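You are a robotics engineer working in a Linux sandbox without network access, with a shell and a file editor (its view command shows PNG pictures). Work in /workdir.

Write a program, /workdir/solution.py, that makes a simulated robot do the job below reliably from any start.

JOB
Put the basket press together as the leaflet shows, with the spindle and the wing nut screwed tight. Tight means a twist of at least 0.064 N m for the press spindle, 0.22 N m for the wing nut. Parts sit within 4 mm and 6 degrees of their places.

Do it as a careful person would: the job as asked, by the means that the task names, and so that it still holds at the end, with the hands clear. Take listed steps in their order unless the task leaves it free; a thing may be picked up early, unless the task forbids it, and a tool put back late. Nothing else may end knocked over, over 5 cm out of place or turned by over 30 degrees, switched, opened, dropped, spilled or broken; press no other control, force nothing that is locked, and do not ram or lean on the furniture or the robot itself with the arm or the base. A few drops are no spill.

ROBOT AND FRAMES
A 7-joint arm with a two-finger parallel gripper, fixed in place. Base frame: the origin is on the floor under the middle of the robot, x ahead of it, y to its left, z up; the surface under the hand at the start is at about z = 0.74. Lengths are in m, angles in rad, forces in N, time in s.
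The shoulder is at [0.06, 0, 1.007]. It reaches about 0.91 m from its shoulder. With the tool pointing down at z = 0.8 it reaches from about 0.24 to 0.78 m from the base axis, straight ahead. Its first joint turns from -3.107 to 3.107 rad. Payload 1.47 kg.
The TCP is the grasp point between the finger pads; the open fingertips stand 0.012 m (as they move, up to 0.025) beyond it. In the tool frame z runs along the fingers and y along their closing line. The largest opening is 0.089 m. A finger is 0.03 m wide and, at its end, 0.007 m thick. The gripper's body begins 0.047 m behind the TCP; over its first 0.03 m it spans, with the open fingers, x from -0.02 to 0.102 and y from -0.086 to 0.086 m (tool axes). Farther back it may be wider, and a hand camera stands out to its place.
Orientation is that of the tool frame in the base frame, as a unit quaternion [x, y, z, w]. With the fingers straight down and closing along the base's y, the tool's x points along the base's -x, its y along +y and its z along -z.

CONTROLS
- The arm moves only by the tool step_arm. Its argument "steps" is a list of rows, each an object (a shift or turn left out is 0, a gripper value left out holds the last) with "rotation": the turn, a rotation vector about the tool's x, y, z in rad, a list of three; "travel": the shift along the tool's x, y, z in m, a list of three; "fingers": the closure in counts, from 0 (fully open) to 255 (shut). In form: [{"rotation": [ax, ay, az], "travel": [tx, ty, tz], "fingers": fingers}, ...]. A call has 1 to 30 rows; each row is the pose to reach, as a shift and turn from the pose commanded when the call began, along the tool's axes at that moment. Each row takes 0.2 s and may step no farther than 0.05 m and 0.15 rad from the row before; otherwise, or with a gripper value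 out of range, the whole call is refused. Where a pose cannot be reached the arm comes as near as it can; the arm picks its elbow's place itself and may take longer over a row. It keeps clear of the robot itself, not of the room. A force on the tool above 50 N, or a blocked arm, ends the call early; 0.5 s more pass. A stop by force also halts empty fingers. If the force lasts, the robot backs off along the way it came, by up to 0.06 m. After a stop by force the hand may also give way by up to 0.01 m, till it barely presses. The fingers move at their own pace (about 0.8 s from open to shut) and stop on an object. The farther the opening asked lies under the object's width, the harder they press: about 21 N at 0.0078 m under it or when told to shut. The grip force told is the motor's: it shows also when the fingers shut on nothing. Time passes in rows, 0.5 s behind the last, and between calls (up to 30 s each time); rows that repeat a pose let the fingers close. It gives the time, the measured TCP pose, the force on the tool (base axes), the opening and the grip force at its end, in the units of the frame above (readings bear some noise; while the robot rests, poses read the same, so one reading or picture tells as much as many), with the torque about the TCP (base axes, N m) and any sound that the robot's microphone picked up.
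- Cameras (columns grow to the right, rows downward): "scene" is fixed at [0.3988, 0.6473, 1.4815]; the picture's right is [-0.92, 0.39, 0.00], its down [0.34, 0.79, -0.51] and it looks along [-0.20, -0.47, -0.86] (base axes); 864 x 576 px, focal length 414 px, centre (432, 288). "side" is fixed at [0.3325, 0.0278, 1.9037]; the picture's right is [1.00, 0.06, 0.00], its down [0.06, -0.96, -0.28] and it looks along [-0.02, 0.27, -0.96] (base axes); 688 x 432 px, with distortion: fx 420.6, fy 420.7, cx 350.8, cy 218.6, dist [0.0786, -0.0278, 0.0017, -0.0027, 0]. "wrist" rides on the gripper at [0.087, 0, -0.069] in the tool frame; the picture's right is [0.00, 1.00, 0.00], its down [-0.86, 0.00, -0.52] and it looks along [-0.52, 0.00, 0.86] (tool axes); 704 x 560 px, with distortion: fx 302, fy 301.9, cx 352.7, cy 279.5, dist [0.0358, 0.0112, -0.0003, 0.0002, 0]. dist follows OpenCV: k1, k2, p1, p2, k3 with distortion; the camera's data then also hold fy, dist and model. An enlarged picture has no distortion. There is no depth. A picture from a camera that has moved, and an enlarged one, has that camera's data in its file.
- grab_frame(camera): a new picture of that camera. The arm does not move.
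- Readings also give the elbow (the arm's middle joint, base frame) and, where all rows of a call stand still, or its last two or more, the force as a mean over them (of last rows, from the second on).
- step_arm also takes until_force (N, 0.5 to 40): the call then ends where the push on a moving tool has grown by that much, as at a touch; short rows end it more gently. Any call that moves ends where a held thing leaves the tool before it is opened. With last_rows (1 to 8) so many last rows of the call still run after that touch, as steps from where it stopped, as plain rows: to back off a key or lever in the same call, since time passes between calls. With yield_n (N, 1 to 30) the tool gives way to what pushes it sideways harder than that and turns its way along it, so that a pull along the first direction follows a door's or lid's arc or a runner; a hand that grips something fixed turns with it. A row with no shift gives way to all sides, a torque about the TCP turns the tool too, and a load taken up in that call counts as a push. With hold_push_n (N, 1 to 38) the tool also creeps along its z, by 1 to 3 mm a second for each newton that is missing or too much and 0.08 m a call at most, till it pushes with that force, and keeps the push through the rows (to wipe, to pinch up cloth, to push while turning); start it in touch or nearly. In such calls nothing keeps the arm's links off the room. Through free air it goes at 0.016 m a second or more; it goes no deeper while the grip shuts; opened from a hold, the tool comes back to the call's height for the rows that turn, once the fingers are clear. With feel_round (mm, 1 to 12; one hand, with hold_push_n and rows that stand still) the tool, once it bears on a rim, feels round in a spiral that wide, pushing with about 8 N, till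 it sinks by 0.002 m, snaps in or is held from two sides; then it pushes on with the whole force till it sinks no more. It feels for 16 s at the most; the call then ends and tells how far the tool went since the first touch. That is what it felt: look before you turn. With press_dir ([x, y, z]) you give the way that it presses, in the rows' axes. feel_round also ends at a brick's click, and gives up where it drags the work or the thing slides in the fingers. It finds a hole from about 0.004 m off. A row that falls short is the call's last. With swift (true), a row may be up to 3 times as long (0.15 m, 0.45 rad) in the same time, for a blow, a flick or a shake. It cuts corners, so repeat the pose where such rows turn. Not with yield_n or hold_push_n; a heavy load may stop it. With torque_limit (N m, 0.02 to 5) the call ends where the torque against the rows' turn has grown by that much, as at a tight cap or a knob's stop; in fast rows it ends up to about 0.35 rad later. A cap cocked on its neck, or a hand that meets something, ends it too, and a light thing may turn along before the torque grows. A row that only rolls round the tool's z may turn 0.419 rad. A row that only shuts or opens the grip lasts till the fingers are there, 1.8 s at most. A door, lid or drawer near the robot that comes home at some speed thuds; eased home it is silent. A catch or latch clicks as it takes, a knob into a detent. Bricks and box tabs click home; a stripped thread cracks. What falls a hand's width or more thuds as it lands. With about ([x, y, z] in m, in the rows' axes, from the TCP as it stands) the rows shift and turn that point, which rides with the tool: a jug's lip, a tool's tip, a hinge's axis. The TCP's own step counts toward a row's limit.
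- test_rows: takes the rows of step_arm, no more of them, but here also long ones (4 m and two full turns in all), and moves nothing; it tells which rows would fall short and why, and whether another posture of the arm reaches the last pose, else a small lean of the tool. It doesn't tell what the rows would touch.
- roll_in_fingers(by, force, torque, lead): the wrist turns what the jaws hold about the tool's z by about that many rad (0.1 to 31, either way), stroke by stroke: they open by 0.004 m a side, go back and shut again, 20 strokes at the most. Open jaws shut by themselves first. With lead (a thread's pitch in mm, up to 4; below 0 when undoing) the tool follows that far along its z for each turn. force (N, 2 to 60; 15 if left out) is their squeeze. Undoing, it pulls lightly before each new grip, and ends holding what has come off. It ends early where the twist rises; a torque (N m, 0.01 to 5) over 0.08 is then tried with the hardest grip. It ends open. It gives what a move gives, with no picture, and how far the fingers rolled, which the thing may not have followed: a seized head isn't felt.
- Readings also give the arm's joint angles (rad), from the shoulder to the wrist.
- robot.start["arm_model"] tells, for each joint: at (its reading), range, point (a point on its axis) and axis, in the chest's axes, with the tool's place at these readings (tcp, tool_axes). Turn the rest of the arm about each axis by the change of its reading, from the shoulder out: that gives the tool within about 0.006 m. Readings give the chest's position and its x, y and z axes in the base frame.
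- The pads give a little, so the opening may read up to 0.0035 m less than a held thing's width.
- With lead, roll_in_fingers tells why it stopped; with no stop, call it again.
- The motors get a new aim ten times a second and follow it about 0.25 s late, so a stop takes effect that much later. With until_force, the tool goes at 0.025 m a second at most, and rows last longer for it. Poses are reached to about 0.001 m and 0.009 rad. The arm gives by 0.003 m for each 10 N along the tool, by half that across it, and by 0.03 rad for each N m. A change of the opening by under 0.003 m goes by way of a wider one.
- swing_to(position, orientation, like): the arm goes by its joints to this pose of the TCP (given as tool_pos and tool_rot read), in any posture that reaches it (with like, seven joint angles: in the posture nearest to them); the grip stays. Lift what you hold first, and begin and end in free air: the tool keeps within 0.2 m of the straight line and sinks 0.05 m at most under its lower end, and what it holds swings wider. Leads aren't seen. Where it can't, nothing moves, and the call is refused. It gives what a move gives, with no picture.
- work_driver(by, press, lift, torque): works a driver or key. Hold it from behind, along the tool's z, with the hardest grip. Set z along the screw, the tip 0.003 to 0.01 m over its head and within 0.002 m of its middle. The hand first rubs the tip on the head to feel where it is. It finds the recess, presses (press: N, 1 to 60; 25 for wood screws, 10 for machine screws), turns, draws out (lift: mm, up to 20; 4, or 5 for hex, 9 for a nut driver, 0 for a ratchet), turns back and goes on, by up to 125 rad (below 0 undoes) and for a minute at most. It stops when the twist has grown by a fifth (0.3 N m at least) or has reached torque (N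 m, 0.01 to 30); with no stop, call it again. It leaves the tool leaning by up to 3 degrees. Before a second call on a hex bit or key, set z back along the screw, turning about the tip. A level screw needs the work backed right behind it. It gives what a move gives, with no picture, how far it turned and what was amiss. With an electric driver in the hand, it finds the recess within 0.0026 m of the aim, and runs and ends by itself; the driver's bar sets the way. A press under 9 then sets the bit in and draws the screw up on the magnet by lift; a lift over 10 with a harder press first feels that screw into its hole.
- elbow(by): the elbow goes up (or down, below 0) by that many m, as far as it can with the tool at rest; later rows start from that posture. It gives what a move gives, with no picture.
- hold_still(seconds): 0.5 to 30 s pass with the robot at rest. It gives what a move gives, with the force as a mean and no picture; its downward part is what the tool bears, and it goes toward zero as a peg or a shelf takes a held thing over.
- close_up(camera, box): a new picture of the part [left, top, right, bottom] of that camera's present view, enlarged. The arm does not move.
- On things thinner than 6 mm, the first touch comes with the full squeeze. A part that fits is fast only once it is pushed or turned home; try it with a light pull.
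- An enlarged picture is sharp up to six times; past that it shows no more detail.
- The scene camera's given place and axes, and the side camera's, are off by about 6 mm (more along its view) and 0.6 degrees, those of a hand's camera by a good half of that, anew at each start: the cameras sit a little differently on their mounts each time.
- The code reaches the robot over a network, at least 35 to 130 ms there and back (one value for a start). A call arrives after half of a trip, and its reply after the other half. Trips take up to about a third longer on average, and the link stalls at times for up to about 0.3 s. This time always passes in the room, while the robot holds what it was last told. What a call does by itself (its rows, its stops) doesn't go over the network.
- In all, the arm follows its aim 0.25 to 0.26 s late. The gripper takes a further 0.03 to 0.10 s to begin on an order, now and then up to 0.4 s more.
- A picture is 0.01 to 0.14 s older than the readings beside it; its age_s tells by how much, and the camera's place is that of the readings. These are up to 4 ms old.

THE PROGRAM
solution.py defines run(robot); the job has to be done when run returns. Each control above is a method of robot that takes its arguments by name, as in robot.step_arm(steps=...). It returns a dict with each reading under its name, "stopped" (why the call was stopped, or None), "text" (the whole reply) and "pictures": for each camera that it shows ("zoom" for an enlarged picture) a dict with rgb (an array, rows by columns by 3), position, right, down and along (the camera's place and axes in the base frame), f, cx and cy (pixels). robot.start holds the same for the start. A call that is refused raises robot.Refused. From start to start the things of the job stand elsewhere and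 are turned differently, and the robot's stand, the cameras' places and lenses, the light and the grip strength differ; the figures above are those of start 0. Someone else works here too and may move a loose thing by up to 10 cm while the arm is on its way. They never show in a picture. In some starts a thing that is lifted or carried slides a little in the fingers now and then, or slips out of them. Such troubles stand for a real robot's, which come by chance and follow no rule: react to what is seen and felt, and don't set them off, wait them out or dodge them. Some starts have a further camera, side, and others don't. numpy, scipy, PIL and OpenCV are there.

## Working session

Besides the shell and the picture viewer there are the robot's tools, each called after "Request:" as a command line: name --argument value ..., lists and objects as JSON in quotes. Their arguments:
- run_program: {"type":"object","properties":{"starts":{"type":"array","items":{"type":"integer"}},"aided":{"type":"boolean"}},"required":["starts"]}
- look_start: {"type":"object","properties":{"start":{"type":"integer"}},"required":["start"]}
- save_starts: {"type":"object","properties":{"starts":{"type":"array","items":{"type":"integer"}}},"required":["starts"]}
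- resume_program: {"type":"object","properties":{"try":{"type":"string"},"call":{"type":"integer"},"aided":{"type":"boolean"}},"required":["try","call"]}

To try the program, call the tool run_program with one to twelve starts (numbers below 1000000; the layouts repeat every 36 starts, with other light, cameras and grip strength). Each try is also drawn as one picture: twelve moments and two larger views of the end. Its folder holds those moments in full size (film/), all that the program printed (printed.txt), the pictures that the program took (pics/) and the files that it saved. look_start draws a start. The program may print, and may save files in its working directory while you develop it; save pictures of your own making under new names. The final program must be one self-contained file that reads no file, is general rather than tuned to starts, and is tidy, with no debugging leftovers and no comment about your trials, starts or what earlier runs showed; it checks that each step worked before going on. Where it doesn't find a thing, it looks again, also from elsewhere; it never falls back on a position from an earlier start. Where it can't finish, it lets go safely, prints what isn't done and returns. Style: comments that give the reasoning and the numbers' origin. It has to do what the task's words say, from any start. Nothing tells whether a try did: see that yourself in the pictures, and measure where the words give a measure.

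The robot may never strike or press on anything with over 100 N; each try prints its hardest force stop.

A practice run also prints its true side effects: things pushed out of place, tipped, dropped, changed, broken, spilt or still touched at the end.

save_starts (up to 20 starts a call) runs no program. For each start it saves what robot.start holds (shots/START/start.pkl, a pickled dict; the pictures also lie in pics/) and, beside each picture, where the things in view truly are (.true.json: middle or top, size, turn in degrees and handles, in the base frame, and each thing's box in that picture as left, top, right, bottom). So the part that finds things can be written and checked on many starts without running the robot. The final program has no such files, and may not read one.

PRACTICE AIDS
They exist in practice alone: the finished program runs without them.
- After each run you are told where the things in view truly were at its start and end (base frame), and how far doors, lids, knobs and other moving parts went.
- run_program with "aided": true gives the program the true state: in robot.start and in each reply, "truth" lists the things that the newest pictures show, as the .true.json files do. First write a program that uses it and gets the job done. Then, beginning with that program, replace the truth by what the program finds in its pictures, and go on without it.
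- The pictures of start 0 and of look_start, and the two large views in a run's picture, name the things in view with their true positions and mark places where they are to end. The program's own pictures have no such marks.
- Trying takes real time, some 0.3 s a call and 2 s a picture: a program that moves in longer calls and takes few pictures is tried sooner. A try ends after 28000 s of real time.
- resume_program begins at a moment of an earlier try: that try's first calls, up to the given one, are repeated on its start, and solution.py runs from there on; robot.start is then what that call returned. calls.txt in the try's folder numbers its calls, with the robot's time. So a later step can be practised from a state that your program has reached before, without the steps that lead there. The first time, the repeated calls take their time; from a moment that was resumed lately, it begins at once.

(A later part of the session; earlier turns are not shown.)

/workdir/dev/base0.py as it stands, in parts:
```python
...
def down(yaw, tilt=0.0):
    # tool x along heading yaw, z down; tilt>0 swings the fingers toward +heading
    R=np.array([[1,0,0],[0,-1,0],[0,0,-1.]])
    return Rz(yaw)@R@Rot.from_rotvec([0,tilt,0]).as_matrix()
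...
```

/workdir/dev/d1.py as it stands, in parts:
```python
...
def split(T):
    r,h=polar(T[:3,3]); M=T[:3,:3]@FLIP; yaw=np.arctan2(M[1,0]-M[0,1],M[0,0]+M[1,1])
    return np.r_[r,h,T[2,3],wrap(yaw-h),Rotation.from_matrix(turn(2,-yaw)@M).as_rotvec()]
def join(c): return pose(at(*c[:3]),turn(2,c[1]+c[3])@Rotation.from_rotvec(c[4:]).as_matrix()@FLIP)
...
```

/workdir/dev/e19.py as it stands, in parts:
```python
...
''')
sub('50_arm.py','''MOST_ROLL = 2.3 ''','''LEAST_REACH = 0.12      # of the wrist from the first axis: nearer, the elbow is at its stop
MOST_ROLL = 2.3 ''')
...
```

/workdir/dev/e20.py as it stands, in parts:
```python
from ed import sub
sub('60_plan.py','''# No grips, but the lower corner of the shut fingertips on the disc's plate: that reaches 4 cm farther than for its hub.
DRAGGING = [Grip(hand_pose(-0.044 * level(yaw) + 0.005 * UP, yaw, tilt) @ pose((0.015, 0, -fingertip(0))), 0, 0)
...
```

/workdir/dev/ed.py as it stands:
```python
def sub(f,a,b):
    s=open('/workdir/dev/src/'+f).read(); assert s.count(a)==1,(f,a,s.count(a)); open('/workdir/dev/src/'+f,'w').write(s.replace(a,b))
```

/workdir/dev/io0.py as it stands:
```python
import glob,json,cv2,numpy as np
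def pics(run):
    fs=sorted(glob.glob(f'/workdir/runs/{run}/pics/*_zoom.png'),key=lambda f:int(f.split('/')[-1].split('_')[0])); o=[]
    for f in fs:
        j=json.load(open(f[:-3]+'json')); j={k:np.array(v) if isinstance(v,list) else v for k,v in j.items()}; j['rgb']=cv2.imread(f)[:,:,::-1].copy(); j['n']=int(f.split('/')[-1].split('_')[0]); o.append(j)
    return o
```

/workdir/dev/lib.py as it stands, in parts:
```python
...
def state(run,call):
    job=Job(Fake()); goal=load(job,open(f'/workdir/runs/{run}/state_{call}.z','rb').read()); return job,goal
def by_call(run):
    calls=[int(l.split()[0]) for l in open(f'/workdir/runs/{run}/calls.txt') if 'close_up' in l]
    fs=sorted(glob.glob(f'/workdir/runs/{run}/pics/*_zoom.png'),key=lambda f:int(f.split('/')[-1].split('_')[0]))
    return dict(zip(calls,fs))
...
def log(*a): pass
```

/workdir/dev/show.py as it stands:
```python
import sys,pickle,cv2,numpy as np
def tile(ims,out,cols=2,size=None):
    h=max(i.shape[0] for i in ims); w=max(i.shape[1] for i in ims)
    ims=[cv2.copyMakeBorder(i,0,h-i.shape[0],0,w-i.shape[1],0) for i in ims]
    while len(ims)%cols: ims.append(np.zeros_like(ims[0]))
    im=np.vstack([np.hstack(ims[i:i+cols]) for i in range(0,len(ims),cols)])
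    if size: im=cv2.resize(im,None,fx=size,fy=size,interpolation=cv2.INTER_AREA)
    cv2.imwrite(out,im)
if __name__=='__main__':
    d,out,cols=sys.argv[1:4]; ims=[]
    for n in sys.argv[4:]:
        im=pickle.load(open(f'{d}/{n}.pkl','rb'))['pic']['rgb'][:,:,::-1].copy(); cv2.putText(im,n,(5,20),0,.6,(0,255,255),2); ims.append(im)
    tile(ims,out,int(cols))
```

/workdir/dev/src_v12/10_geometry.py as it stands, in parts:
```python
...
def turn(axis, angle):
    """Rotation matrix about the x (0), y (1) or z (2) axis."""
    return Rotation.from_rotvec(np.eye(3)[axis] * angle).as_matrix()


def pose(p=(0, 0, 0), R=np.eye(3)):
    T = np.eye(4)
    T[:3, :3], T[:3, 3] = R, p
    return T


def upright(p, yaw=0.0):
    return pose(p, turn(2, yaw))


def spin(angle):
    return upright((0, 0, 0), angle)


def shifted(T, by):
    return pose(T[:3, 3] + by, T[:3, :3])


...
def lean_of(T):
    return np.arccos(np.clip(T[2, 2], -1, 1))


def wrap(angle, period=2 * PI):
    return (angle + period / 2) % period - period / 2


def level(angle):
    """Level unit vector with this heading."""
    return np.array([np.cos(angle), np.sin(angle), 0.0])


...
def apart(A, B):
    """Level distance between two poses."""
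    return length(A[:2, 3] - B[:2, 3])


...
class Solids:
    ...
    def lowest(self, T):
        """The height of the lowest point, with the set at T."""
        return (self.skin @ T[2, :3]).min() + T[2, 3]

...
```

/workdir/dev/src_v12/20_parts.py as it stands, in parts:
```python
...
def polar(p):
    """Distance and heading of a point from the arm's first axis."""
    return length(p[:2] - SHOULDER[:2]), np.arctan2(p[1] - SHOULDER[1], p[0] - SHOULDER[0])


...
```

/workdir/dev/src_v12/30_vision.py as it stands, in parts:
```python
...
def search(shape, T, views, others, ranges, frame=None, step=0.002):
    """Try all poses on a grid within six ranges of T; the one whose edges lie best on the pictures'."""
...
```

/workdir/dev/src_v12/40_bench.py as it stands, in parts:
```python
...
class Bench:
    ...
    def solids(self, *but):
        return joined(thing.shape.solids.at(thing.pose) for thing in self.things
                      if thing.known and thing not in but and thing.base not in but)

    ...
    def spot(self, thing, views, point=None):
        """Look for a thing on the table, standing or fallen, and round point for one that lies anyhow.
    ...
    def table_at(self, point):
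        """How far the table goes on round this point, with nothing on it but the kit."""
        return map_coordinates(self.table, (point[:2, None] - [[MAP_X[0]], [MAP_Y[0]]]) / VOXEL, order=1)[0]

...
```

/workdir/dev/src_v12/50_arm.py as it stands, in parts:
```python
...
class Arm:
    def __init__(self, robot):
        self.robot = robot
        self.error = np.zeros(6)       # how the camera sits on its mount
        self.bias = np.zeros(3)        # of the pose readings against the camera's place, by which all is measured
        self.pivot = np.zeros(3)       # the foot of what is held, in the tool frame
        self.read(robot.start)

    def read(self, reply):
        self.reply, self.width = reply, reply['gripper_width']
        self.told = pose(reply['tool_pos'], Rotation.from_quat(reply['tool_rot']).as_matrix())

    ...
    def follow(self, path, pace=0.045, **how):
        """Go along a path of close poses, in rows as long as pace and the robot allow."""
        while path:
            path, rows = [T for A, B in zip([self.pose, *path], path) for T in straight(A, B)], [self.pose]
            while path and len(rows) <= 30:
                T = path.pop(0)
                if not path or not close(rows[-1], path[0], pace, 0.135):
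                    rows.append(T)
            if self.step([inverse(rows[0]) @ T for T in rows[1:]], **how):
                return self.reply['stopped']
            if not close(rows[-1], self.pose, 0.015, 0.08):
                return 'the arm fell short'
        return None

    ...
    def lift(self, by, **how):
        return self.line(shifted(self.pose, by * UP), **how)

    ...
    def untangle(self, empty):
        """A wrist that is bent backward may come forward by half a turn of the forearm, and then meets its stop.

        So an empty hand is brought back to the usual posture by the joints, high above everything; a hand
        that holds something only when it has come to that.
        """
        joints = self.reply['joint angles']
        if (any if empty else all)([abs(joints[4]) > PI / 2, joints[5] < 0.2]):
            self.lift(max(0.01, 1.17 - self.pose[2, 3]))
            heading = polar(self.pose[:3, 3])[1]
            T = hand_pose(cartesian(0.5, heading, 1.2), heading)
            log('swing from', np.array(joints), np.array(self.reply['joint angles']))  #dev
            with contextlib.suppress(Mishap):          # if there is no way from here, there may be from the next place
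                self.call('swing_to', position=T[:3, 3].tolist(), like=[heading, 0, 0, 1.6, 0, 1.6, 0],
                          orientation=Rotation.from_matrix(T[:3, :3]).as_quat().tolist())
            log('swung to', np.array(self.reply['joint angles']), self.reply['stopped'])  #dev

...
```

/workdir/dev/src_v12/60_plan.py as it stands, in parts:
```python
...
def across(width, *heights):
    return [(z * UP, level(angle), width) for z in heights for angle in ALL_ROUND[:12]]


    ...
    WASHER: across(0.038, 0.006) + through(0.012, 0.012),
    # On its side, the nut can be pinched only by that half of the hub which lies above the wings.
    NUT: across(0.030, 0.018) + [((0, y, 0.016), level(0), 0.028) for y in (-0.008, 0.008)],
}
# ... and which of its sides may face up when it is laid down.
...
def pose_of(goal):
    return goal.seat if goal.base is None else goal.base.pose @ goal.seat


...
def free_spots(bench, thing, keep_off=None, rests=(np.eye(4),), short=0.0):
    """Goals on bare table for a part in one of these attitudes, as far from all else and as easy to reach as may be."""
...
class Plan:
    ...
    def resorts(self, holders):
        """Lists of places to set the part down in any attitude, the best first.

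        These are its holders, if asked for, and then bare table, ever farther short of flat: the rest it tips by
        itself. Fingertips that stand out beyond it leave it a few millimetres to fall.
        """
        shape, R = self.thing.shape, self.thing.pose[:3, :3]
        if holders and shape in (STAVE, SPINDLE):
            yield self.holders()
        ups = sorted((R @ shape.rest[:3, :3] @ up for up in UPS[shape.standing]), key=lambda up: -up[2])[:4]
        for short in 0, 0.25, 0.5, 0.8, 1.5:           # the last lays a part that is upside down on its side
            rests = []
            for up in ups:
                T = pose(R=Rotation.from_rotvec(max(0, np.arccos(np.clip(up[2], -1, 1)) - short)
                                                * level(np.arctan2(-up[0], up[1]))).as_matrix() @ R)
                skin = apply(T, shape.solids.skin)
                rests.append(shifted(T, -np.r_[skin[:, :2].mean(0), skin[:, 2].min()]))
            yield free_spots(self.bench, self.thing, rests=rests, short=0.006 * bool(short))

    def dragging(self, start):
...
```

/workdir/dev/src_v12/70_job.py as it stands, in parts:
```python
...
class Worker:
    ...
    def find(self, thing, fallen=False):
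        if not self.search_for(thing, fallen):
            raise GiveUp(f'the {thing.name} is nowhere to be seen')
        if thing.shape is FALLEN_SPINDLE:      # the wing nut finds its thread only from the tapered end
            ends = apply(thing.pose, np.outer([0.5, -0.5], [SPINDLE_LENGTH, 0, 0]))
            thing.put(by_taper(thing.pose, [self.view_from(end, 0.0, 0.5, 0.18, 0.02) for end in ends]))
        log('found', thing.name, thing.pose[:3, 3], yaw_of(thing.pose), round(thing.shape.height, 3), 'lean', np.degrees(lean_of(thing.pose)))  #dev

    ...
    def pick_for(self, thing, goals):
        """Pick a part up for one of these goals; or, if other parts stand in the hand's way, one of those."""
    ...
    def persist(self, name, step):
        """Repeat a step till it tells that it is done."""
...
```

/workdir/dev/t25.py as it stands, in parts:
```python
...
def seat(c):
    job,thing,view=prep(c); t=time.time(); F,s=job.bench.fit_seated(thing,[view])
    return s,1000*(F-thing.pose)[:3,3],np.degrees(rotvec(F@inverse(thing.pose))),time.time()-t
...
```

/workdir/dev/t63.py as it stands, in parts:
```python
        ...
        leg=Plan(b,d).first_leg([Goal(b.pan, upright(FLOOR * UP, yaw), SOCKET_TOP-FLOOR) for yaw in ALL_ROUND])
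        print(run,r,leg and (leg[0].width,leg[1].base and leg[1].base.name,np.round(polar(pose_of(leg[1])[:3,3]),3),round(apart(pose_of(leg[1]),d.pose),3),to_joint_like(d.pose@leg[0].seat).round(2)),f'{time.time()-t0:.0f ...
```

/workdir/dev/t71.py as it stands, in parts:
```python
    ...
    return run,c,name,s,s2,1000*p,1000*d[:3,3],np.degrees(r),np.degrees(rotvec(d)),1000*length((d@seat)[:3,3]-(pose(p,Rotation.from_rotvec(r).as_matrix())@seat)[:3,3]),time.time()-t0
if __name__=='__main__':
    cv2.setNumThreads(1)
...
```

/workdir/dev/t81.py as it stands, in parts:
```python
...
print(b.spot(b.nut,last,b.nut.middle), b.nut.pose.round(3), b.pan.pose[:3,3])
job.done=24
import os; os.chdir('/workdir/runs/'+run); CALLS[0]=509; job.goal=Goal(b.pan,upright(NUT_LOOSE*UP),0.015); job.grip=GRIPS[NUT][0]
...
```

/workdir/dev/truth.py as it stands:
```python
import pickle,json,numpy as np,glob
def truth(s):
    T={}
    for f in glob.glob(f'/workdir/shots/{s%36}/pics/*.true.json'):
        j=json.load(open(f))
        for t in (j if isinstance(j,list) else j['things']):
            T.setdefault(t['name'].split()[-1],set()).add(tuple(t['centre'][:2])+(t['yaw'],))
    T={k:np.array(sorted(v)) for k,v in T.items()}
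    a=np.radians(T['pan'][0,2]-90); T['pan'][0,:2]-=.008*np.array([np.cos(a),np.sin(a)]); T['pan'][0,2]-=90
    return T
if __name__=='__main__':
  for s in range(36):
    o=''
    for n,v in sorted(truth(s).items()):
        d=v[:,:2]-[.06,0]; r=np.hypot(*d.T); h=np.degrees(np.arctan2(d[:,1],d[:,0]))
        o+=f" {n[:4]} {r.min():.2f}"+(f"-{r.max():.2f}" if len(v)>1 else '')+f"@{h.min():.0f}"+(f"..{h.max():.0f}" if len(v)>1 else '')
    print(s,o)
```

```bash
cd /workdir; cat > solution.py <<'E'
import numpy as np
from scipy.spatial.transform import Rotation as R
def run(robot):
    r = robot.start
    def show(r): print(r['t'], np.round(r['joint angles'],2), np.round(r['elbow'],3), np.round(r['tool_pos'],3), r.get('stopped'), [l for l in r['text'].split('\n') if 'short' in l])
    show(r)
    r = robot.step_arm(steps=[dict(travel=[0,0,-0.03*k]) for k in range(1,6)]); show(r)
    h = np.arctan2(r['tool_pos'][1], r['tool_pos'][0]-0.06)
    Q = (R.from_rotvec([0,0,h])*R.from_matrix(np.diag([1.,-1,-1]))).as_quat().tolist()
    try:
        r = robot.swing_to(position=[0.06+0.5*np.cos(h),0.5*np.sin(h),1.2], orientation=Q, like=[h,0,0,1.6,0,1.6,0]); show(r)
    except robot.Refused as e: print('refused', e)
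E
```

```text
(no output)
```

Request:
resume_program --try "054_start260" --call 340

```text
start 260: the program ran to its end; ended at 656 s after 2 calls; force stops 0; side effects: none; picture: runs/056_start260/film.png
truly, at the start (base frame, m): press pan middle [0.555, 0.014, 0.773], turned -94.0 degrees; oak stave middle [0.436, 0.411, 0.801], turned -102.0 degrees; oak stave middle [0.426, 0.366, 0.801], turned -102.0 degrees; oak stave middle [0.416, 0.321, 0.801], turned -102.0 degrees; oak stave middle [0.406, 0.276, 0.801], turned -102.0 degrees; oak stave middle [0.397, 0.231, 0.801], turned -102.0 degrees; oak stave middle [0.387, 0.186, 0.801], turned -102.0 degrees; oak stave middle [0.498, 0.397, 0.801], turned -102.0 degrees; oak stave middle [0.489, 0.353, 0.801], turned -102.0 degrees; oak stave middle [0.479, 0.308, 0.801], turned -102.0 degrees; oak stave middle [0.469, 0.263, 0.801], turned -102.0 degrees; oak stave middle [0.459, 0.218, 0.801], turned -102.0 degrees; oak stave middle [0.449, 0.173, 0.801], turned -102.0 degrees; press hoop middle [0.658, 0.3, 0.747], turned 67.0 degrees; drain disc middle [0.663, -0.426, 0.752], turned 168.0 degrees; press follower middle [0.6, -0.178, 0.777], turned -110.0 degrees
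truly, at the end (base frame, m): press pan middle [0.555, 0.014, 0.773], turned -94.0 degrees; oak stave middle [0.507, -0.015, 0.84], turned 116.0 degrees; oak stave middle [0.536, 0.068, 0.84], turned -154.0 degrees; oak stave middle [0.567, 0.075, 0.84], turned 176.0 degrees; oak stave middle [0.597, 0.065, 0.84], turned 146.0 degrees; oak stave middle [0.619, 0.041, 0.84], turned 116.0 degrees; oak stave middle [0.625, 0.009, 0.84], turned -94.0 degrees; oak stave middle [0.501, 0.017, 0.84], turned -93.0 degrees; oak stave middle [0.512, 0.047, 0.84], turned -124.0 degrees; oak stave middle [0.529, -0.039, 0.84], turned 146.0 degrees; oak stave middle [0.559, -0.049, 0.84], turned 176.0 degrees; oak stave middle [0.591, -0.042, 0.84], turned -153.0 degrees; oak stave middle [0.615, -0.021, 0.84], turned -123.0 degrees; press hoop middle [0.564, 0.013, 0.886], turned 87.0 degrees; drain disc middle [0.564, 0.013, 0.797], turned -120.0 degrees; press follower middle [0.564, 0.013, 0.846], turned -98.0 degrees
651.2 [-3.05 -1.02  1.59  1.13  1.06  1.77 -0.35] [ 0.316 -0.027  1.159] [ 0.561 -0.359  1.018] None ['out of reach, approached as far as the arm can: row 9 (row 9: joint 1 at its end (1 is at the shoulder); short by 0.021 m and 0.017 rad)']
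652.0 [-3.06 -1.02  1.6   1.13  1.06  1.78 -0.35] [ 0.314 -0.031  1.161] [ 0.561 -0.359  1.021] None ['out of reach, approached as far as the arm can: row 1 (row 1: joint 1 at its end (1 is at the shoulder); short by 0.028 m and 0.0 rad)']
655.5 [-0.62  0.22  0.    1.09 -0.    1.84  0.  ] [ 0.155 -0.069  1.282] [ 0.467 -0.291  1.2  ] None []
```

```bash
cd /workdir; python3 - <<'E'
import glob,re,collections
C=collections.Counter(); F=collections.Counter(); n=0
for f in sorted(glob.glob('runs/0[2-5]*/printed.txt')):
    t=open(f).read()
    if 'DROP' in t or 'ALL RECOVERED' in t or 'LOST' in t: continue
    if 'put together' not in t and 'Stopped' not in t: continue
    n+=1
    for l in t.splitlines():
        if 'left the tool' in l or 'left the fingers' in l: C[re.sub(r' \d+','',l.split(':')[0])]+=1
        if l.startswith('Stopped'): print(f.split('/')[1], l.split('. Not')[0], '|', [x for x in t.splitlines() if 'left the' in x][-1:])
print(n,C)
E
```

```text
020_start44 Stopped: the block is nowhere to be seen | ['the lower block: stopped in row 13: the held thing left the tool']
020_start51 Stopped: the block stands where the hand can't take it | []
021_start71 Stopped: the stave is nowhere to be seen | []
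022_start12 Stopped: the spindle is nowhere to be seen | []
022_start23 Stopped: the stave sits in the fingers so that it can't be set down | []
022_start26 Stopped: the spindle is nowhere to be seen | []
022_start5 Stopped: the stave sits in the fingers so that it can't be set down | []
023_start12 Stopped: too many mishaps with the spindle | []
023_start26 Stopped: too many mishaps with the spindle | []
024_start12 Stopped: the pan is nowhere to be seen | []
024_start19 Stopped: the spindle is nowhere to be seen | []
024_start26 Stopped: too many mishaps with the spindle | []
024_start31 Stopped: too many mishaps with the spindle | ['the spindle: stopped in row 15: the held thing left the tool']
024_start8 Stopped: the pan is nowhere to be seen | []
025_start12 Stopped: the wing nut is nowhere to be seen | []
025_start19 Stopped: the wing nut is nowhere to be seen | []
025_start26 Stopped: too many mishaps with the spindle | []
025_start71 Stopped: the spindle is nowhere to be seen | []
025_start8 Stopped: too many mishaps with the spindle | ['the spindle: stopped in row 18: the held thing left the tool']
026_start119 Stopped: the stave is nowhere to be seen | ['stave 12: stopped in row 13: the held thing left the tool']
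026_start138 Stopped: the wing nut is nowhere to be seen | []
035_start141 Stopped: the spindle is nowhere to be seen | []
035_start146 Stopped: the spindle stands where the hand can't take it | []
035_start163 Stopped: too many mishaps with the wing nut | ['the wing nut: stopped in row 9: the held thing left the tool']
036_start181 Stopped: the drain disc stands where the hand can't take it | []
036_start188 Stopped: the stave is nowhere to be seen | ['stave 9: stopped in row 19: the held thing left the tool']
054_start260 Stopped: too many mishaps with the lower block | []
054_start266 Stopped: the wing nut stands where the hand can't take it | ['the wing nut: stopped in row 8: the held thing left the tool']
130 Counter({'stave': 9, 'the spindle': 8, 'the upper block': 4, 'the wing nut': 4, 'the follower': 3, 'the hoop': 3, 'the washer': 2, 'the drain disc': 2, 'the lower block': 1, 'fetching far parts': 1})
```

```bash
cd /workdir/dev; nproc; cat > t83.py <<'E'
"""lying nut: chains of plans"""
from lib import *
import re,sys,multiprocessing as mp
class Stop(Exception): pass
def states(step):
    out=[]
    for f in sorted(glob.glob('/workdir/runs/05[23]_*/log.txt')):
        m=re.search(r'\[(\d+) \d+\] == step '+step+' q',open(f).read())
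        if m: out.append((f.split('/')[-2],int(m.group(1))))
    return out
def lying(xy,yaw,roll):
    T=upright((*xy,0),yaw)@pose(R=turn(0,PI/2-0.087))@spin(roll)
    return shifted(T,(TABLE-NUT.solids.lowest(T))*UP)
def case(a):
    (run,c),seed=a; rng=np.random.default_rng(seed*1000+c)
    job,_=state(run,c); b=job.bench; nut=b.nut; p0=nut.pose[:2,3]; pp=b.pan.pose[:2,3]
    for _ in range(200):
        xy=p0+(pp-p0)*rng.uniform(0,1)+rng.normal(0,.03,2)
        T=lying(xy,rng.uniform(0,2*PI),rng.choice([-.235,.235]))
        if b.solids(nut).gap(NUT.solids.at(T))>0.0 and b.table_at(T[:3,3])>0.005: break
    else: return None
    nut.put(T); out=[f'{run} d {apart(T,b.pan.pose):.2f} r {polar(T[:3,3])[0]:.2f} axis {wrap(np.arctan2(T[1,2],T[0,2])-polar(T[:3,3])[1]):.1f}:']
    def pick(t,g,goal):
        G=pose_of(goal); lean=lean_of(G)
        out.append(f'[{t.name} w{g.width*1000:.0f} tilt {PI-lean_of(t.pose@g.skew@g.seat):.2f}->{PI-lean_of(G@g.seat):.2f} lean {lean:.2f}]')
        if t is nut and lean<0.6: raise Stop
        if t is nut and g.width: 
            roll=np.sign(G[2,0])*.235; G=lying(G[:2,3],np.arctan2(G[1,2],G[0,2])+PI/2,roll)
        t.put(G)
    job.pick=pick; t0=time.time(); ok=False
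    try:
        for _ in range(5): job.pick_for(nut,[])
        out.append('LOOP')
    except Stop: ok=True
    except GiveUp: out.append('NONE')
    return ok,' '.join(out)+f' {time.time()-t0:.0f}s'
if __name__=='__main__':
    S=states('the wing nut')
    with mp.Pool(4) as p: R=[r for r in p.map(case,[(s,k) for s in S for k in range(int(sys.argv[1]))],1) if r]
    for ok,t in R: print(t)
    print(sum(r[0] for r in R),len(R))
E
time OMP_NUM_THREADS=1 OPENBLAS_NUM_THREADS=1 python3 t83.py 1
```

```text
2
052_start232 d 0.24 r 0.53 axis -2.6: [wing nut w28 tilt 0.23->0.71 lean 0.80] [wing nut w28 tilt 0.23->0.71 lean 0.80] [wing nut w28 tilt 0.23->0.71 lean 0.80] [wing nut w28 tilt 0.23->0.71 lean 0.80] [wing nut w28 tilt 0.23->0.71 lean 0.80] LOOP 12s
052_start233 d 0.26 r 0.53 axis 1.1: [wing nut w28 tilt 0.23->1.00 lean 0.50] 3s
052_start234 d 0.19 r 0.59 axis 0.8: [wing nut w28 tilt 0.23->1.00 lean 0.50] 2s
052_start235 d 0.42 r 0.67 axis -0.2: [wing nut w28 tilt 0.24->1.07 lean 0.50] 2s
052_start236 d 0.16 r 0.58 axis 2.1: NONE 3s
052_start237 d 0.15 r 0.45 axis -2.5: NONE 2s
052_start238 d 0.23 r 0.55 axis 2.1: [wing nut w28 tilt 0.23->1.00 lean 0.50] 3s
052_start239 d 0.20 r 0.44 axis 0.8: [wing nut w28 tilt 0.23->1.00 lean 0.50] 2s
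052_start240 d 0.16 r 0.54 axis -2.3: [wing nut w28 tilt 0.23->1.00 lean 0.50] 3s
052_start241 d 0.29 r 0.36 axis 1.1: [wing nut w28 tilt 0.23->1.00 lean 0.50] 4s
052_start242 d 0.17 r 0.55 axis -2.0: [wing nut w28 tilt 0.23->1.00 lean 0.50] 3s
052_start243 d 0.20 r 0.53 axis 0.7: NONE 2s
053_start235 d 0.17 r 0.60 axis 2.0: [wing nut w28 tilt 0.27->0.27 lean 1.48] [wing nut w28 tilt 0.23->0.71 lean 0.80] [wing nut w28 tilt 0.23->0.71 lean 0.80] [wing nut w28 tilt 0.23->0.71 lean 0.80] [wing nut w28 tilt 0.23->0.71 lean 0.80] LOOP 12s
053_start244 d 0.25 r 0.56 axis 2.4: [wing nut w28 tilt 0.23->0.71 lean 0.80] [wing nut w28 tilt 0.23->0.71 lean 0.80] [wing nut w28 tilt 0.23->0.71 lean 0.80] [wing nut w28 tilt 0.23->0.71 lean 0.80] [wing nut w28 tilt 0.23->0.71 lean 0.80] LOOP 12s
053_start245 d 0.38 r 0.42 axis 1.1: [wing nut w28 tilt 0.23->1.00 lean 0.50] 3s
053_start246 d 0.20 r 0.50 axis 1.3: [wing nut w28 tilt 0.24->1.07 lean 0.50] 3s
053_start247 d 0.21 r 0.61 axis 0.8: [wing nut w28 tilt 0.24->1.07 lean 0.50] 2s
053_start248 d 0.48 r 0.51 axis -1.2: [wing nut w28 tilt 0.23->1.00 lean 0.50] 3s
053_start249 d 0.22 r 0.56 axis -0.1: [wing nut w28 tilt 0.23->1.00 lean 0.50] 2s
053_start250 d 0.22 r 0.63 axis -2.1: [wing nut w28 tilt 0.23->1.00 lean 0.50] 3s
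053_start251 d 0.23 r 0.56 axis 2.3: [wing nut w28 tilt 0.23->0.71 lean 0.80] [wing nut w28 tilt 0.23->0.71 lean 0.80] [wing nut w28 tilt 0.23->0.71 lean 0.80] [wing nut w28 tilt 0.23->0.71 lean 0.80] [wing nut w28 tilt 0.23->0.71 lean 0.80] LOOP 9s
053_start252 d 0.23 r 0.41 axis -0.9: [wing nut w28 tilt 0.23->1.00 lean 0.50] 3s
053_start253 d 0.26 r 0.57 axis -1.3: [wing nut w28 tilt 0.23->1.00 lean 0.50] 3s
053_start254 d 0.18 r 0.44 axis 1.1: [wing nut w28 tilt 0.23->1.00 lean 0.50] 3s
17 24
real	0m28.443s
user	0m48.869s
sys	0m0.481s
```

```bash
cd /workdir/dev; cat ed.py; python3 - <<'E'
from ed import sub
sub('50_arm.py', '''        """A wrist that is bent backward may come forward by half a turn of the forearm, and then meets its stop.

        So an empty hand is brought back to the usual posture by the joints, high above everything; a hand
        that holds something only when it has come to that.
        """
        joints = self.reply['joint angles']
        if (any if empty else all)([abs(joints[4]) > PI / 2, joints[5] < 0.2]):
            self.lift(max(0.01, 1.17 - self.pose[2, 3]))
            heading = polar(self.pose[:3, 3])[1]
''', '''        """Bring the arm back to its usual posture by the joints, high above everything, if it has left that.

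        Where two joints' axes line up, the upper arm or the forearm may come out of it turned half round; a
        wrist that is bent backward is about to. Then a joint soon meets its stop. With something in the hand,
        the arm swings only when it has come to that.
        """
        joints, heading = self.reply['joint angles'], polar(self.pose[:3, 3])[1]
        shoulder = max(abs(joints[0] - heading), abs(joints[2])) > PI / 2
        wrist = [abs(joints[4]) > PI / 2, joints[5] < 0.2]
        if self.cramped or all(wrist) or empty and (shoulder or any(wrist)):
            self.lift(max(0.01, 1.17 - self.pose[2, 3]))
            self.cramped = False
''')
sub('50_arm.py', '''        self.read(robot.start)
''', '''        self.cramped = False           # whether a move has fallen short in this posture
        self.read(robot.start)
''')
sub('50_arm.py', '''                return 'the arm fell short'
''', '''                self.cramped = True
                return 'the arm fell short'
''')
sub('60_plan.py', '''    # On its side, the nut can be pinched only by that half of the hub which lies above the wings.
    NUT: across(0.030, 0.018) + [((0, y, 0.016), level(0), 0.028) for y in (-0.008, 0.008)],
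''', '''    # On its side, the nut can be pinched by that half of the hub which lies above the wings, or between the wings.
    NUT: across(0.030, 0.018) + [((0, y, 0.016), level(0), 0.028) for y in (-0.008, 0.008)] + [(0.013 * UP, UP, 0.026)],
''')
sub('60_plan.py', '''            yield free_spots(self.bench, self.thing, rests=rests, short=0.006 * bool(short))
''', '''            spots = free_spots(self.bench, self.thing, rests=rests, short=0.006 * bool(short))
            # From over 0.7 rad the nut tips on its side; then it can be raised only if its wings point outward.
            yield [spot for spot in spots if shape is not NUT or short < 0.7
                   or spot.seat[:3, 2] @ level(polar(spot.seat[:3, 3])[1]) > 0.2]
''')
E
sed -i 's/Pool(4)/Pool(2)/' t83.py; time OMP_NUM_THREADS=1 OPENBLAS_NUM_THREADS=1 python3 t83.py 3
```

```text
def sub(f,a,b):
    s=open('/workdir/dev/src/'+f).read(); assert s.count(a)==1,(f,a,s.count(a)); open('/workdir/dev/src/'+f,'w').write(s.replace(a,b))
052_start232 d 0.24 r 0.53 axis -2.6: [wing nut w26 tilt 0.09->0.77 lean 0.80] [wing nut w28 tilt 0.23->1.00 lean 0.50] 12s
052_start232 d 0.16 r 0.53 axis -0.2: [wing nut w26 tilt 0.09->0.77 lean 0.80] [wing nut w28 tilt 0.23->1.00 lean 0.50] 10s
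052_start232 d 0.24 r 0.49 axis -0.6: [wing nut w28 tilt 0.23->1.00 lean 0.50] 7s
052_start233 d 0.26 r 0.53 axis 1.1: [wing nut w28 tilt 0.23->1.00 lean 0.50] 4s
052_start233 d 0.23 r 0.51 axis 2.0: [wing nut w28 tilt 0.24->1.07 lean 0.50] 5s
052_start233 d 0.13 r 0.48 axis -1.8: [wing nut w26 tilt 0.50->0.50 lean 1.48] [wing nut w28 tilt 0.23->1.00 lean 0.50] 7s
052_start234 d 0.19 r 0.59 axis 0.8: [wing nut w28 tilt 0.23->1.00 lean 0.50] 4s
052_start234 d 0.14 r 0.51 axis -2.7: [wing nut w26 tilt 0.26->0.80 lean 0.80] [wing nut w28 tilt 0.23->1.00 lean 0.50] 8s
052_start234 d 0.18 r 0.50 axis 0.7: [wing nut w26 tilt 0.09->0.77 lean 0.80] [wing nut w28 tilt 0.23->1.00 lean 0.50] 11s
052_start235 d 0.42 r 0.67 axis -0.2: [wing nut w28 tilt 0.24->1.07 lean 0.50] 6s
052_start235 d 0.21 r 0.52 axis 1.6: [wing nut w26 tilt 0.09->0.77 lean 0.80] [wing nut w28 tilt 0.23->1.00 lean 0.50] 9s
052_start235 d 0.19 r 0.57 axis -2.7: [wing nut w26 tilt 0.11->0.77 lean 0.80] [wing nut w28 tilt 0.23->1.00 lean 0.50] 9s
052_start236 d 0.16 r 0.58 axis 2.1: [wing nut w26 tilt 0.36->0.83 lean 0.80] [wing nut w28 tilt 0.23->1.00 lean 0.50] 8s
052_start236 d 0.49 r 0.84 axis -2.4: NONE 1s
052_start236 d 0.19 r 0.61 axis -2.4: [wing nut w26 tilt 0.09->0.77 lean 0.80] [wing nut w28 tilt 0.23->1.00 lean 0.50] 8s
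052_start237 d 0.15 r 0.45 axis -2.5: [wing nut w26 tilt 0.16->0.78 lean 0.80] [wing nut w28 tilt 0.23->1.00 lean 0.50] 10s
052_start237 d 0.21 r 0.53 axis 1.5: [wing nut w26 tilt 0.09->0.77 lean 0.80] [wing nut w28 tilt 0.23->1.00 lean 0.50] 10s
052_start237 d 0.28 r 0.52 axis -1.3: [wing nut w28 tilt 0.23->1.00 lean 0.50] 4s
052_start238 d 0.23 r 0.55 axis 2.1: [wing nut w28 tilt 0.23->1.00 lean 0.50] 5s
052_start238 d 0.20 r 0.50 axis -1.2: [wing nut w28 tilt 0.23->1.00 lean 0.50] 4s
052_start238 d 0.25 r 0.61 axis 2.3: [wing nut w28 tilt 0.23->1.00 lean 0.50] 5s
052_start239 d 0.20 r 0.44 axis 0.8: [wing nut w28 tilt 0.23->1.00 lean 0.50] 5s
052_start239 d 0.21 r 0.39 axis -1.0: [wing nut w28 tilt 0.23->1.00 lean 0.50] 5s
052_start239 d 0.11 r 0.51 axis -0.8: NONE 2s
052_start240 d 0.16 r 0.54 axis -2.3: [wing nut w28 tilt 0.23->1.00 lean 0.50] 5s
052_start240 d 0.23 r 0.62 axis -3.1: [wing nut w26 tilt 0.09->0.77 lean 0.80] [wing nut w28 tilt 0.23->1.00 lean 0.50] 12s
052_start240 d 0.23 r 0.58 axis 0.0: [wing nut w28 tilt 0.23->1.00 lean 0.50] 7s
052_start241 d 0.29 r 0.36 axis 1.1: [wing nut w28 tilt 0.23->1.00 lean 0.50] 5s
052_start241 d 0.26 r 0.35 axis 1.9: [wing nut w28 tilt 0.23->1.00 lean 0.50] 5s
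052_start241 d 0.16 r 0.39 axis -1.9: [wing nut w28 tilt 0.23->1.00 lean 0.50] 5s
052_start242 d 0.17 r 0.55 axis -2.0: [wing nut w28 tilt 0.23->1.00 lean 0.50] 3s
052_start242 d 0.15 r 0.57 axis -0.1: [wing nut w26 tilt 0.50->0.50 lean 1.48] [wing nut w28 tilt 0.23->1.00 lean 0.50] 7s
052_start242 d 0.17 r 0.52 axis -1.2: [wing nut w28 tilt 0.23->1.00 lean 0.50] 5s
052_start243 d 0.20 r 0.53 axis 0.7: [wing nut w26 tilt 0.09->0.77 lean 0.80] [wing nut w28 tilt 0.23->1.00 lean 0.50] 11s
052_start243 d 0.19 r 0.49 axis 0.2: [wing nut w26 tilt 0.09->0.77 lean 0.80] [wing nut w28 tilt 0.23->1.00 lean 0.50] 12s
052_start243 d 0.24 r 0.49 axis 2.6: [wing nut w26 tilt 0.09->0.77 lean 0.80] [wing nut w28 tilt 0.23->1.00 lean 0.50] 12s
053_start235 d 0.17 r 0.60 axis 2.0: [wing nut w26 tilt 0.63->0.95 lean 0.80] [wing nut w28 tilt 0.23->1.00 lean 0.50] 9s
053_start235 d 0.32 r 0.59 axis -1.3: [wing nut w28 tilt 0.23->1.00 lean 0.50] 4s
053_start235 d 0.16 r 0.63 axis 0.0: [wing nut w26 tilt 0.09->0.77 lean 0.80] [wing nut w28 tilt 0.23->1.00 lean 0.50] 9s
053_start244 d 0.25 r 0.56 axis 2.4: [wing nut w26 tilt 0.09->0.77 lean 0.80] [wing nut w28 tilt 0.23->1.00 lean 0.50] 11s
053_start244 d 0.24 r 0.54 axis -2.9: [wing nut w26 tilt 0.09->0.77 lean 0.80] [wing nut w28 tilt 0.23->1.00 lean 0.50] 12s
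053_start244 d 0.16 r 0.51 axis -0.4: [wing nut w26 tilt 0.09->0.77 lean 0.80] [wing nut w28 tilt 0.23->1.00 lean 0.50] 9s
053_start245 d 0.38 r 0.42 axis 1.1: [wing nut w28 tilt 0.23->1.00 lean 0.50] 4s
053_start245 d 0.45 r 0.42 axis -0.5: [wing nut w28 tilt 0.23->1.00 lean 0.50] 6s
053_start245 d 0.13 r 0.38 axis -2.1: [wing nut w26 tilt 0.50->0.50 lean 1.48] [wing nut w28 tilt 0.23->1.00 lean 0.50] 6s
053_start246 d 0.20 r 0.50 axis 1.3: [wing nut w28 tilt 0.24->1.07 lean 0.50] 4s
053_start246 d 0.18 r 0.48 axis 2.2: [wing nut w28 tilt 0.23->1.00 lean 0.50] 4s
053_start246 d 0.11 r 0.49 axis -1.5: NONE 2s
053_start247 d 0.21 r 0.61 axis 0.8: [wing nut w28 tilt 0.24->1.07 lean 0.50] 4s
053_start247 d 0.24 r 0.61 axis -2.0: [wing nut w28 tilt 0.23->1.00 lean 0.50] 5s
053_start247 d 0.37 r 0.67 axis -3.0: [wing nut w26 tilt 0.09->0.77 lean 0.80] [wing nut w28 tilt 0.23->1.00 lean 0.50] 12s
053_start248 d 0.48 r 0.51 axis -1.2: [wing nut w28 tilt 0.23->1.00 lean 0.50] 4s
053_start248 d 0.24 r 0.59 axis -2.3: [wing nut w28 tilt 0.23->1.00 lean 0.50] 5s
053_start248 d 0.59 r 0.53 axis 0.3: [wing nut w28 tilt 0.23->1.00 lean 0.50] 6s
053_start249 d 0.22 r 0.56 axis -0.1: [wing nut w28 tilt 0.23->1.00 lean 0.50] 6s
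053_start249 d 0.22 r 0.48 axis 2.3: [wing nut w28 tilt 0.23->1.00 lean 0.50] 4s
053_start249 d 0.25 r 0.49 axis 1.3: [wing nut w28 tilt 0.23->1.00 lean 0.50] 4s
053_start250 d 0.22 r 0.63 axis -2.1: [wing nut w28 tilt 0.23->1.00 lean 0.50] 4s
053_start250 d 0.28 r 0.64 axis -2.6: [wing nut w26 tilt 0.09->0.77 lean 0.80] [wing nut w28 tilt 0.23->1.00 lean 0.50] 11s
053_start250 d 0.31 r 0.70 axis -2.8: [wing nut w26 tilt 0.11->0.77 lean 0.80] [wing nut w28 tilt 0.23->1.00 lean 0.50] 9s
053_start251 d 0.23 r 0.56 axis 2.3: [wing nut w26 tilt 0.09->0.77 lean 0.80] [wing nut w28 tilt 0.23->1.00 lean 0.50] 9s
053_start251 d 0.22 r 0.54 axis -3.1: [wing nut w26 tilt 0.09->0.77 lean 0.80] [wing nut w28 tilt 0.23->1.00 lean 0.50] 12s
053_start251 d 0.14 r 0.51 axis -0.6: [wing nut w26 tilt 0.11->0.77 lean 0.80] [wing nut w28 tilt 0.23->1.00 lean 0.50] 8s
053_start252 d 0.23 r 0.41 axis -0.9: [wing nut w28 tilt 0.23->1.00 lean 0.50] 4s
053_start252 d 0.22 r 0.40 axis -2.1: [wing nut w28 tilt 0.23->1.00 lean 0.50] 4s
053_start252 d 0.21 r 0.45 axis 0.3: [wing nut w26 tilt 0.09->0.77 lean 0.80] [wing nut w28 tilt 0.23->1.00 lean 0.50] 12s
053_start253 d 0.26 r 0.57 axis -1.3: [wing nut w28 tilt 0.23->1.00 lean 0.50] 4s
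053_start253 d 0.20 r 0.55 axis 1.7: [wing nut w28 tilt 0.24->1.07 lean 0.50] 5s
053_start253 d 0.17 r 0.54 axis -2.0: [wing nut w28 tilt 0.23->1.00 lean 0.50] 5s
053_start254 d 0.18 r 0.44 axis 1.1: [wing nut w28 tilt 0.23->1.00 lean 0.50] 4s
053_start254 d 0.13 r 0.52 axis -1.1: [wing nut w26 tilt 0.77->1.03 lean 0.80] [wing nut w28 tilt 0.23->1.00 lean 0.50] 7s
053_start254 d 0.18 r 0.46 axis 2.9: [wing nut w26 tilt 0.11->0.77 lean 0.80] [wing nut w28 tilt 0.23->1.00 lean 0.50] 11s
69 72
real	4m8.007s
user	7m54.851s
sys	0m1.151s
```

```bash
cd /workdir/dev; python3 - <<'E'
from ed import sub
sub('60_plan.py', '''        for short in 0, 0.25, 0.5, 0.8, 1.5:           # the last lays a part that is upside down on its side
''', '''        # The nut tips back from 0.7 rad at most. The last leaves a part on its side, or lays it so if it is upside down.
        for short in 0, 0.25, 0.5, 0.65 if shape is NUT else 0.8, 1.5:
''')
sub('60_plan.py', '''            # From over 0.7 rad the nut tips on its side; then it can be raised only if its wings point outward.
            yield [spot for spot in spots if shape is not NUT or short < 0.7
''', '''            # From its side the hand can raise the nut far enough only if its wings point outward.
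            yield [spot for spot in spots if shape is not NUT or short < 1
''')
E
sed -i 's/job.done=24/job.done=23/' t81.py; python3 t81.py >/dev/null; cat > x13.py <<'E'

def experiment(job, goal):
    job.find(job.bench.nut, fallen=True)
    job.persist('the wing nut', job.fit_nut)
    print('nut fitted')
E
python3 build.py dev 054_start266 509 x=x13.py
```

```text
2360 lines
```

Request:
resume_program --try "054_start266" --call 509

```text
start 266: the program ran to its end; ended at 1169 s after 77 calls; force stops 0; side effects: none; picture: runs/057_start266/film.png
truly, at the start (base frame, m): press pan middle [0.491, 0.251, 0.773], turned -48.0 degrees; oak stave middle [0.094, 0.479, 0.801], turned -58.0 degrees; oak stave middle [0.119, 0.44, 0.801], turned -58.0 degrees; oak stave middle [0.143, 0.401, 0.801], turned -58.0 degrees; oak stave middle [0.168, 0.362, 0.801], turned -58.0 degrees; oak stave middle [0.193, 0.323, 0.801], turned -58.0 degrees; oak stave middle [0.217, 0.284, 0.801], turned -58.0 degrees; oak stave middle [0.148, 0.513, 0.801], turned -58.0 degrees; oak stave middle [0.173, 0.474, 0.801], turned -58.0 degrees; oak stave middle [0.198, 0.435, 0.801], turned -58.0 degrees; oak stave middle [0.222, 0.396, 0.801], turned -58.0 degrees; oak stave middle [0.247, 0.358, 0.801], turned -58.0 degrees; oak stave middle [0.272, 0.319, 0.801], turned -58.0 degrees; press hoop middle [0.372, 0.536, 0.747], turned -14.0 degrees; drain disc middle [0.83, 0.063, 0.752], turned 119.0 degrees; press follower middle [0.706, 0.154, 0.777], turned 35.0 degrees
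truly, at the end (base frame, m): press pan middle [0.491, 0.252, 0.773], turned -48.0 degrees; oak stave middle [0.451, 0.215, 0.84], turned 132.0 degrees; oak stave middle [0.509, 0.196, 0.84], turned -168.0 degrees; oak stave middle [0.538, 0.211, 0.84], turned -138.0 degrees; oak stave middle [0.516, 0.316, 0.84], turned 162.0 degrees; oak stave middle [0.557, 0.27, 0.84], turned -78.0 degrees; oak stave middle [0.543, 0.299, 0.84], turned 132.0 degrees; oak stave middle [0.437, 0.244, 0.84], turned -78.0 degrees; oak stave middle [0.477, 0.198, 0.84], turned 162.0 degrees; oak stave middle [0.438, 0.277, 0.84], turned -108.0 degrees; oak stave middle [0.456, 0.303, 0.84], turned -138.0 degrees; oak stave middle [0.485, 0.317, 0.84], turned -168.0 degrees; oak stave middle [0.556, 0.238, 0.84], turned -108.0 degrees; press hoop middle [0.496, 0.258, 0.886], turned -48.0 degrees; drain disc middle [0.497, 0.257, 0.797], turned 146.0 degrees; press follower middle [0.497, 0.258, 0.846], turned 77.0 degrees
the wing nut: the fingers missed the wing nut
the wing nut: stopped in row 6: the held thing left the tool
nut fitted
```

```bash
cd /workdir; cut -c1-250 runs/057_start266/log.txt | grep -v anyhow; cd dev; python3 - <<'E'
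from lib import *
m=by_call('057_start266'); print(sorted(m))
E
```

```text
[516 997] found wing nut [0.391 0.135 0.752] -1.44 0.04 lean 82.34
[516 997] == step the wing nut q [ 0.1 -0.3  0.3  2.3 -0.1  1.2  2. ]
[516 997] take wing nut [0.391 0.135 0.752] pick [ 0.367  0.367  0.773  1.533 -0.134 -0.    -0.   ] place [ 0.596  0.927  0.771 -0.073 -0.921 -0.    -0.   ] None
[519 1024] track wing nut 0.71 [-0.511 -1.658] 0.01
[524 1031] gripped 28.90 [-0.568 -0.309  0.99 ] [-1.5, 0.0, 2.9] 27.50
[525 1032] MISHAP the wing nut the fingers missed the wing nut 43.20 [0.402 0.13  0.773] [-0.8, 0.0, -0.4]
[525 1032] == mishap q [ 0.8  0.  -0.4  2.7  0.   0.2 -1.6]
[528 1033] == step the wing nut q [ 0.8 -0.1 -0.4  2.7 -0.1  0.4 -1.5]
[528 1033] take wing nut [0.39  0.133 0.752] pick [ 0.366  0.379  0.773 -1.604  0.134  0.069 -0.   ] place [ 0.433  0.007  0.771 -0.154  0.921  0.049  0.   ] None
[531 1044] track wing nut 0.68 [1.924 0.042] -0.12
[534 1049] gripped 26.20 [-0.021 -0.265  0.098] [-1.2, 0.2, 1.0] 28.00
[535 1050] way 0.78 0.87 0.87 0.87 0.87 0.87 0.87 0.82
[537 1054] in hand wing nut 0.29 [-4.7 -0.5  0.4] [-0.3 16.4  0.4] 25.90
[547 1075] found wing nut [0.509 0.025 0.755] 2.53 0.04 lean 90.69
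[547 1075] == step the wing nut q [ 0.4 -0.1 -0.3  2.1 -0.2  1.2  2.1]
[547 1075] take wing nut [0.509 0.025 0.755] pick [ 0.452  0.094  0.784  1.068 -0.196 -0.    -0.   ] place [ 0.409  0.055  0.775 -0.058 -0.115 -1.087  0.   ] None
[550 1099] track wing nut 0.82 [-0.562  0.021] 0.00
[555 1106] gripped 26.10 [0.127 0.317 0.563] [-0.3, -0.2, -0.5] 27.20
[556 1107] way 0.80 0.82 0.82 0.82 0.82 0.82 0.82
[557 1110] !! step_arm ['stopped in row 6: the held thing left the tool; the commanded pose is now the measured one']
[557 1110] MISHAP the wing nut stopped in row 6: the held thing left the tool 15.90 [0.493 0.037 0.823] [0.3, 0.9, -1.1]
[557 1110] == mishap q [-1.4  0.3  1.3  2.7 -0.9  0.  -0. ]
[562 1117] swing from [-1.792  0.372  1.674  2.648 -0.897  0.194 -0.044] [-1.984  0.74   2.41   2.035 -0.553  1.239 -0.194]
[563 1121] swung to [0.054 0.216 0.023 1.087 0.    1.838 0.   ] None
[569 1133] found wing nut [0.486 0.056 0.74 ] 0.77 0.04 lean 0.00
[569 1133] == step the wing nut q [-0.3 -0.1  0.4  2.1 -0.1  1.2  2.1]
[569 1133] take wing nut [0.486 0.056 0.74 ] pick [ 0.429  0.131  0.777  0.636  0.     0.    -0.   ] place [ 0.506  0.533  0.987 -0.057  0.     0.     0.   ] pan
[572 1151] track wing nut 0.85 [-0.224  0.098] -0.01
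[574 1156] gripped 30.00 [-0.172 -0.176 -0.082] [0.2, -0.3, 0.5] 28.20
[575 1157] way 0.79 0.91 0.99 1.04 1.04
[577 1160] in hand wing nut 0.78 [-0.605 -0.797  0.372] [-0.097  0.742 -0.272] 30.00
[577 1160] track pan 0.62 [0.069 0.922] -0.01
[582 1166] lowered True -0.03 [ 0.155 -0.015] [-0.5, -0.1, -1.5]
[583 1166] in hand wing nut 0.86 [-0.58   0.104  0.368] [-0.013  0.327 -0.015] 30.00
[586 1169] track pan 0.64 [0.24  0.072] 0.00
[586 1169] measure wing nut 0.83 [-0.141 -0.241 -0.516] [ 0.359 -0.783 -0.223]
[4, 6, 8, 10, 12, 14, 16, 18, 21, 29, 37, 40, 48, 56, 59, 67, 75, 78, 86, 94]
```

```bash
cd /workdir; ls runs/057_start266/pics | grep png | tr '\n' ' '; cd dev; python3 - <<'E'
import cv2,glob,numpy as np
from show import tile
fs=sorted(glob.glob('/workdir/runs/057_start266/pics/*_zoom.png'),key=lambda f:int(f.split('/')[-1].split('_')[0]))[3:19]
ims=[]
for f in fs:
    im=cv2.imread(f); cv2.putText(im,f.split('/')[-1][:3],(5,30),0,1,(0,255,255),2); ims.append(im)
tile(ims,'/workdir/dev/a.jpg',4,0.65)
E
```

```text
561_zoom.png 564_zoom.png 566_zoom.png 568_zoom.png 572_zoom.png 579_scene.png 580_zoom.png 584_zoom.png 590_zoom.png 596_zoom.png 598_zoom.png 600_zoom.png 604_zoom.png 612_scene.png 613_zoom.png 619_zoom.png 621_zoom.png 623_zoom.png 626_zoom.png 631_zoom.png 637_zoom.png 641_zoom.png 
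```

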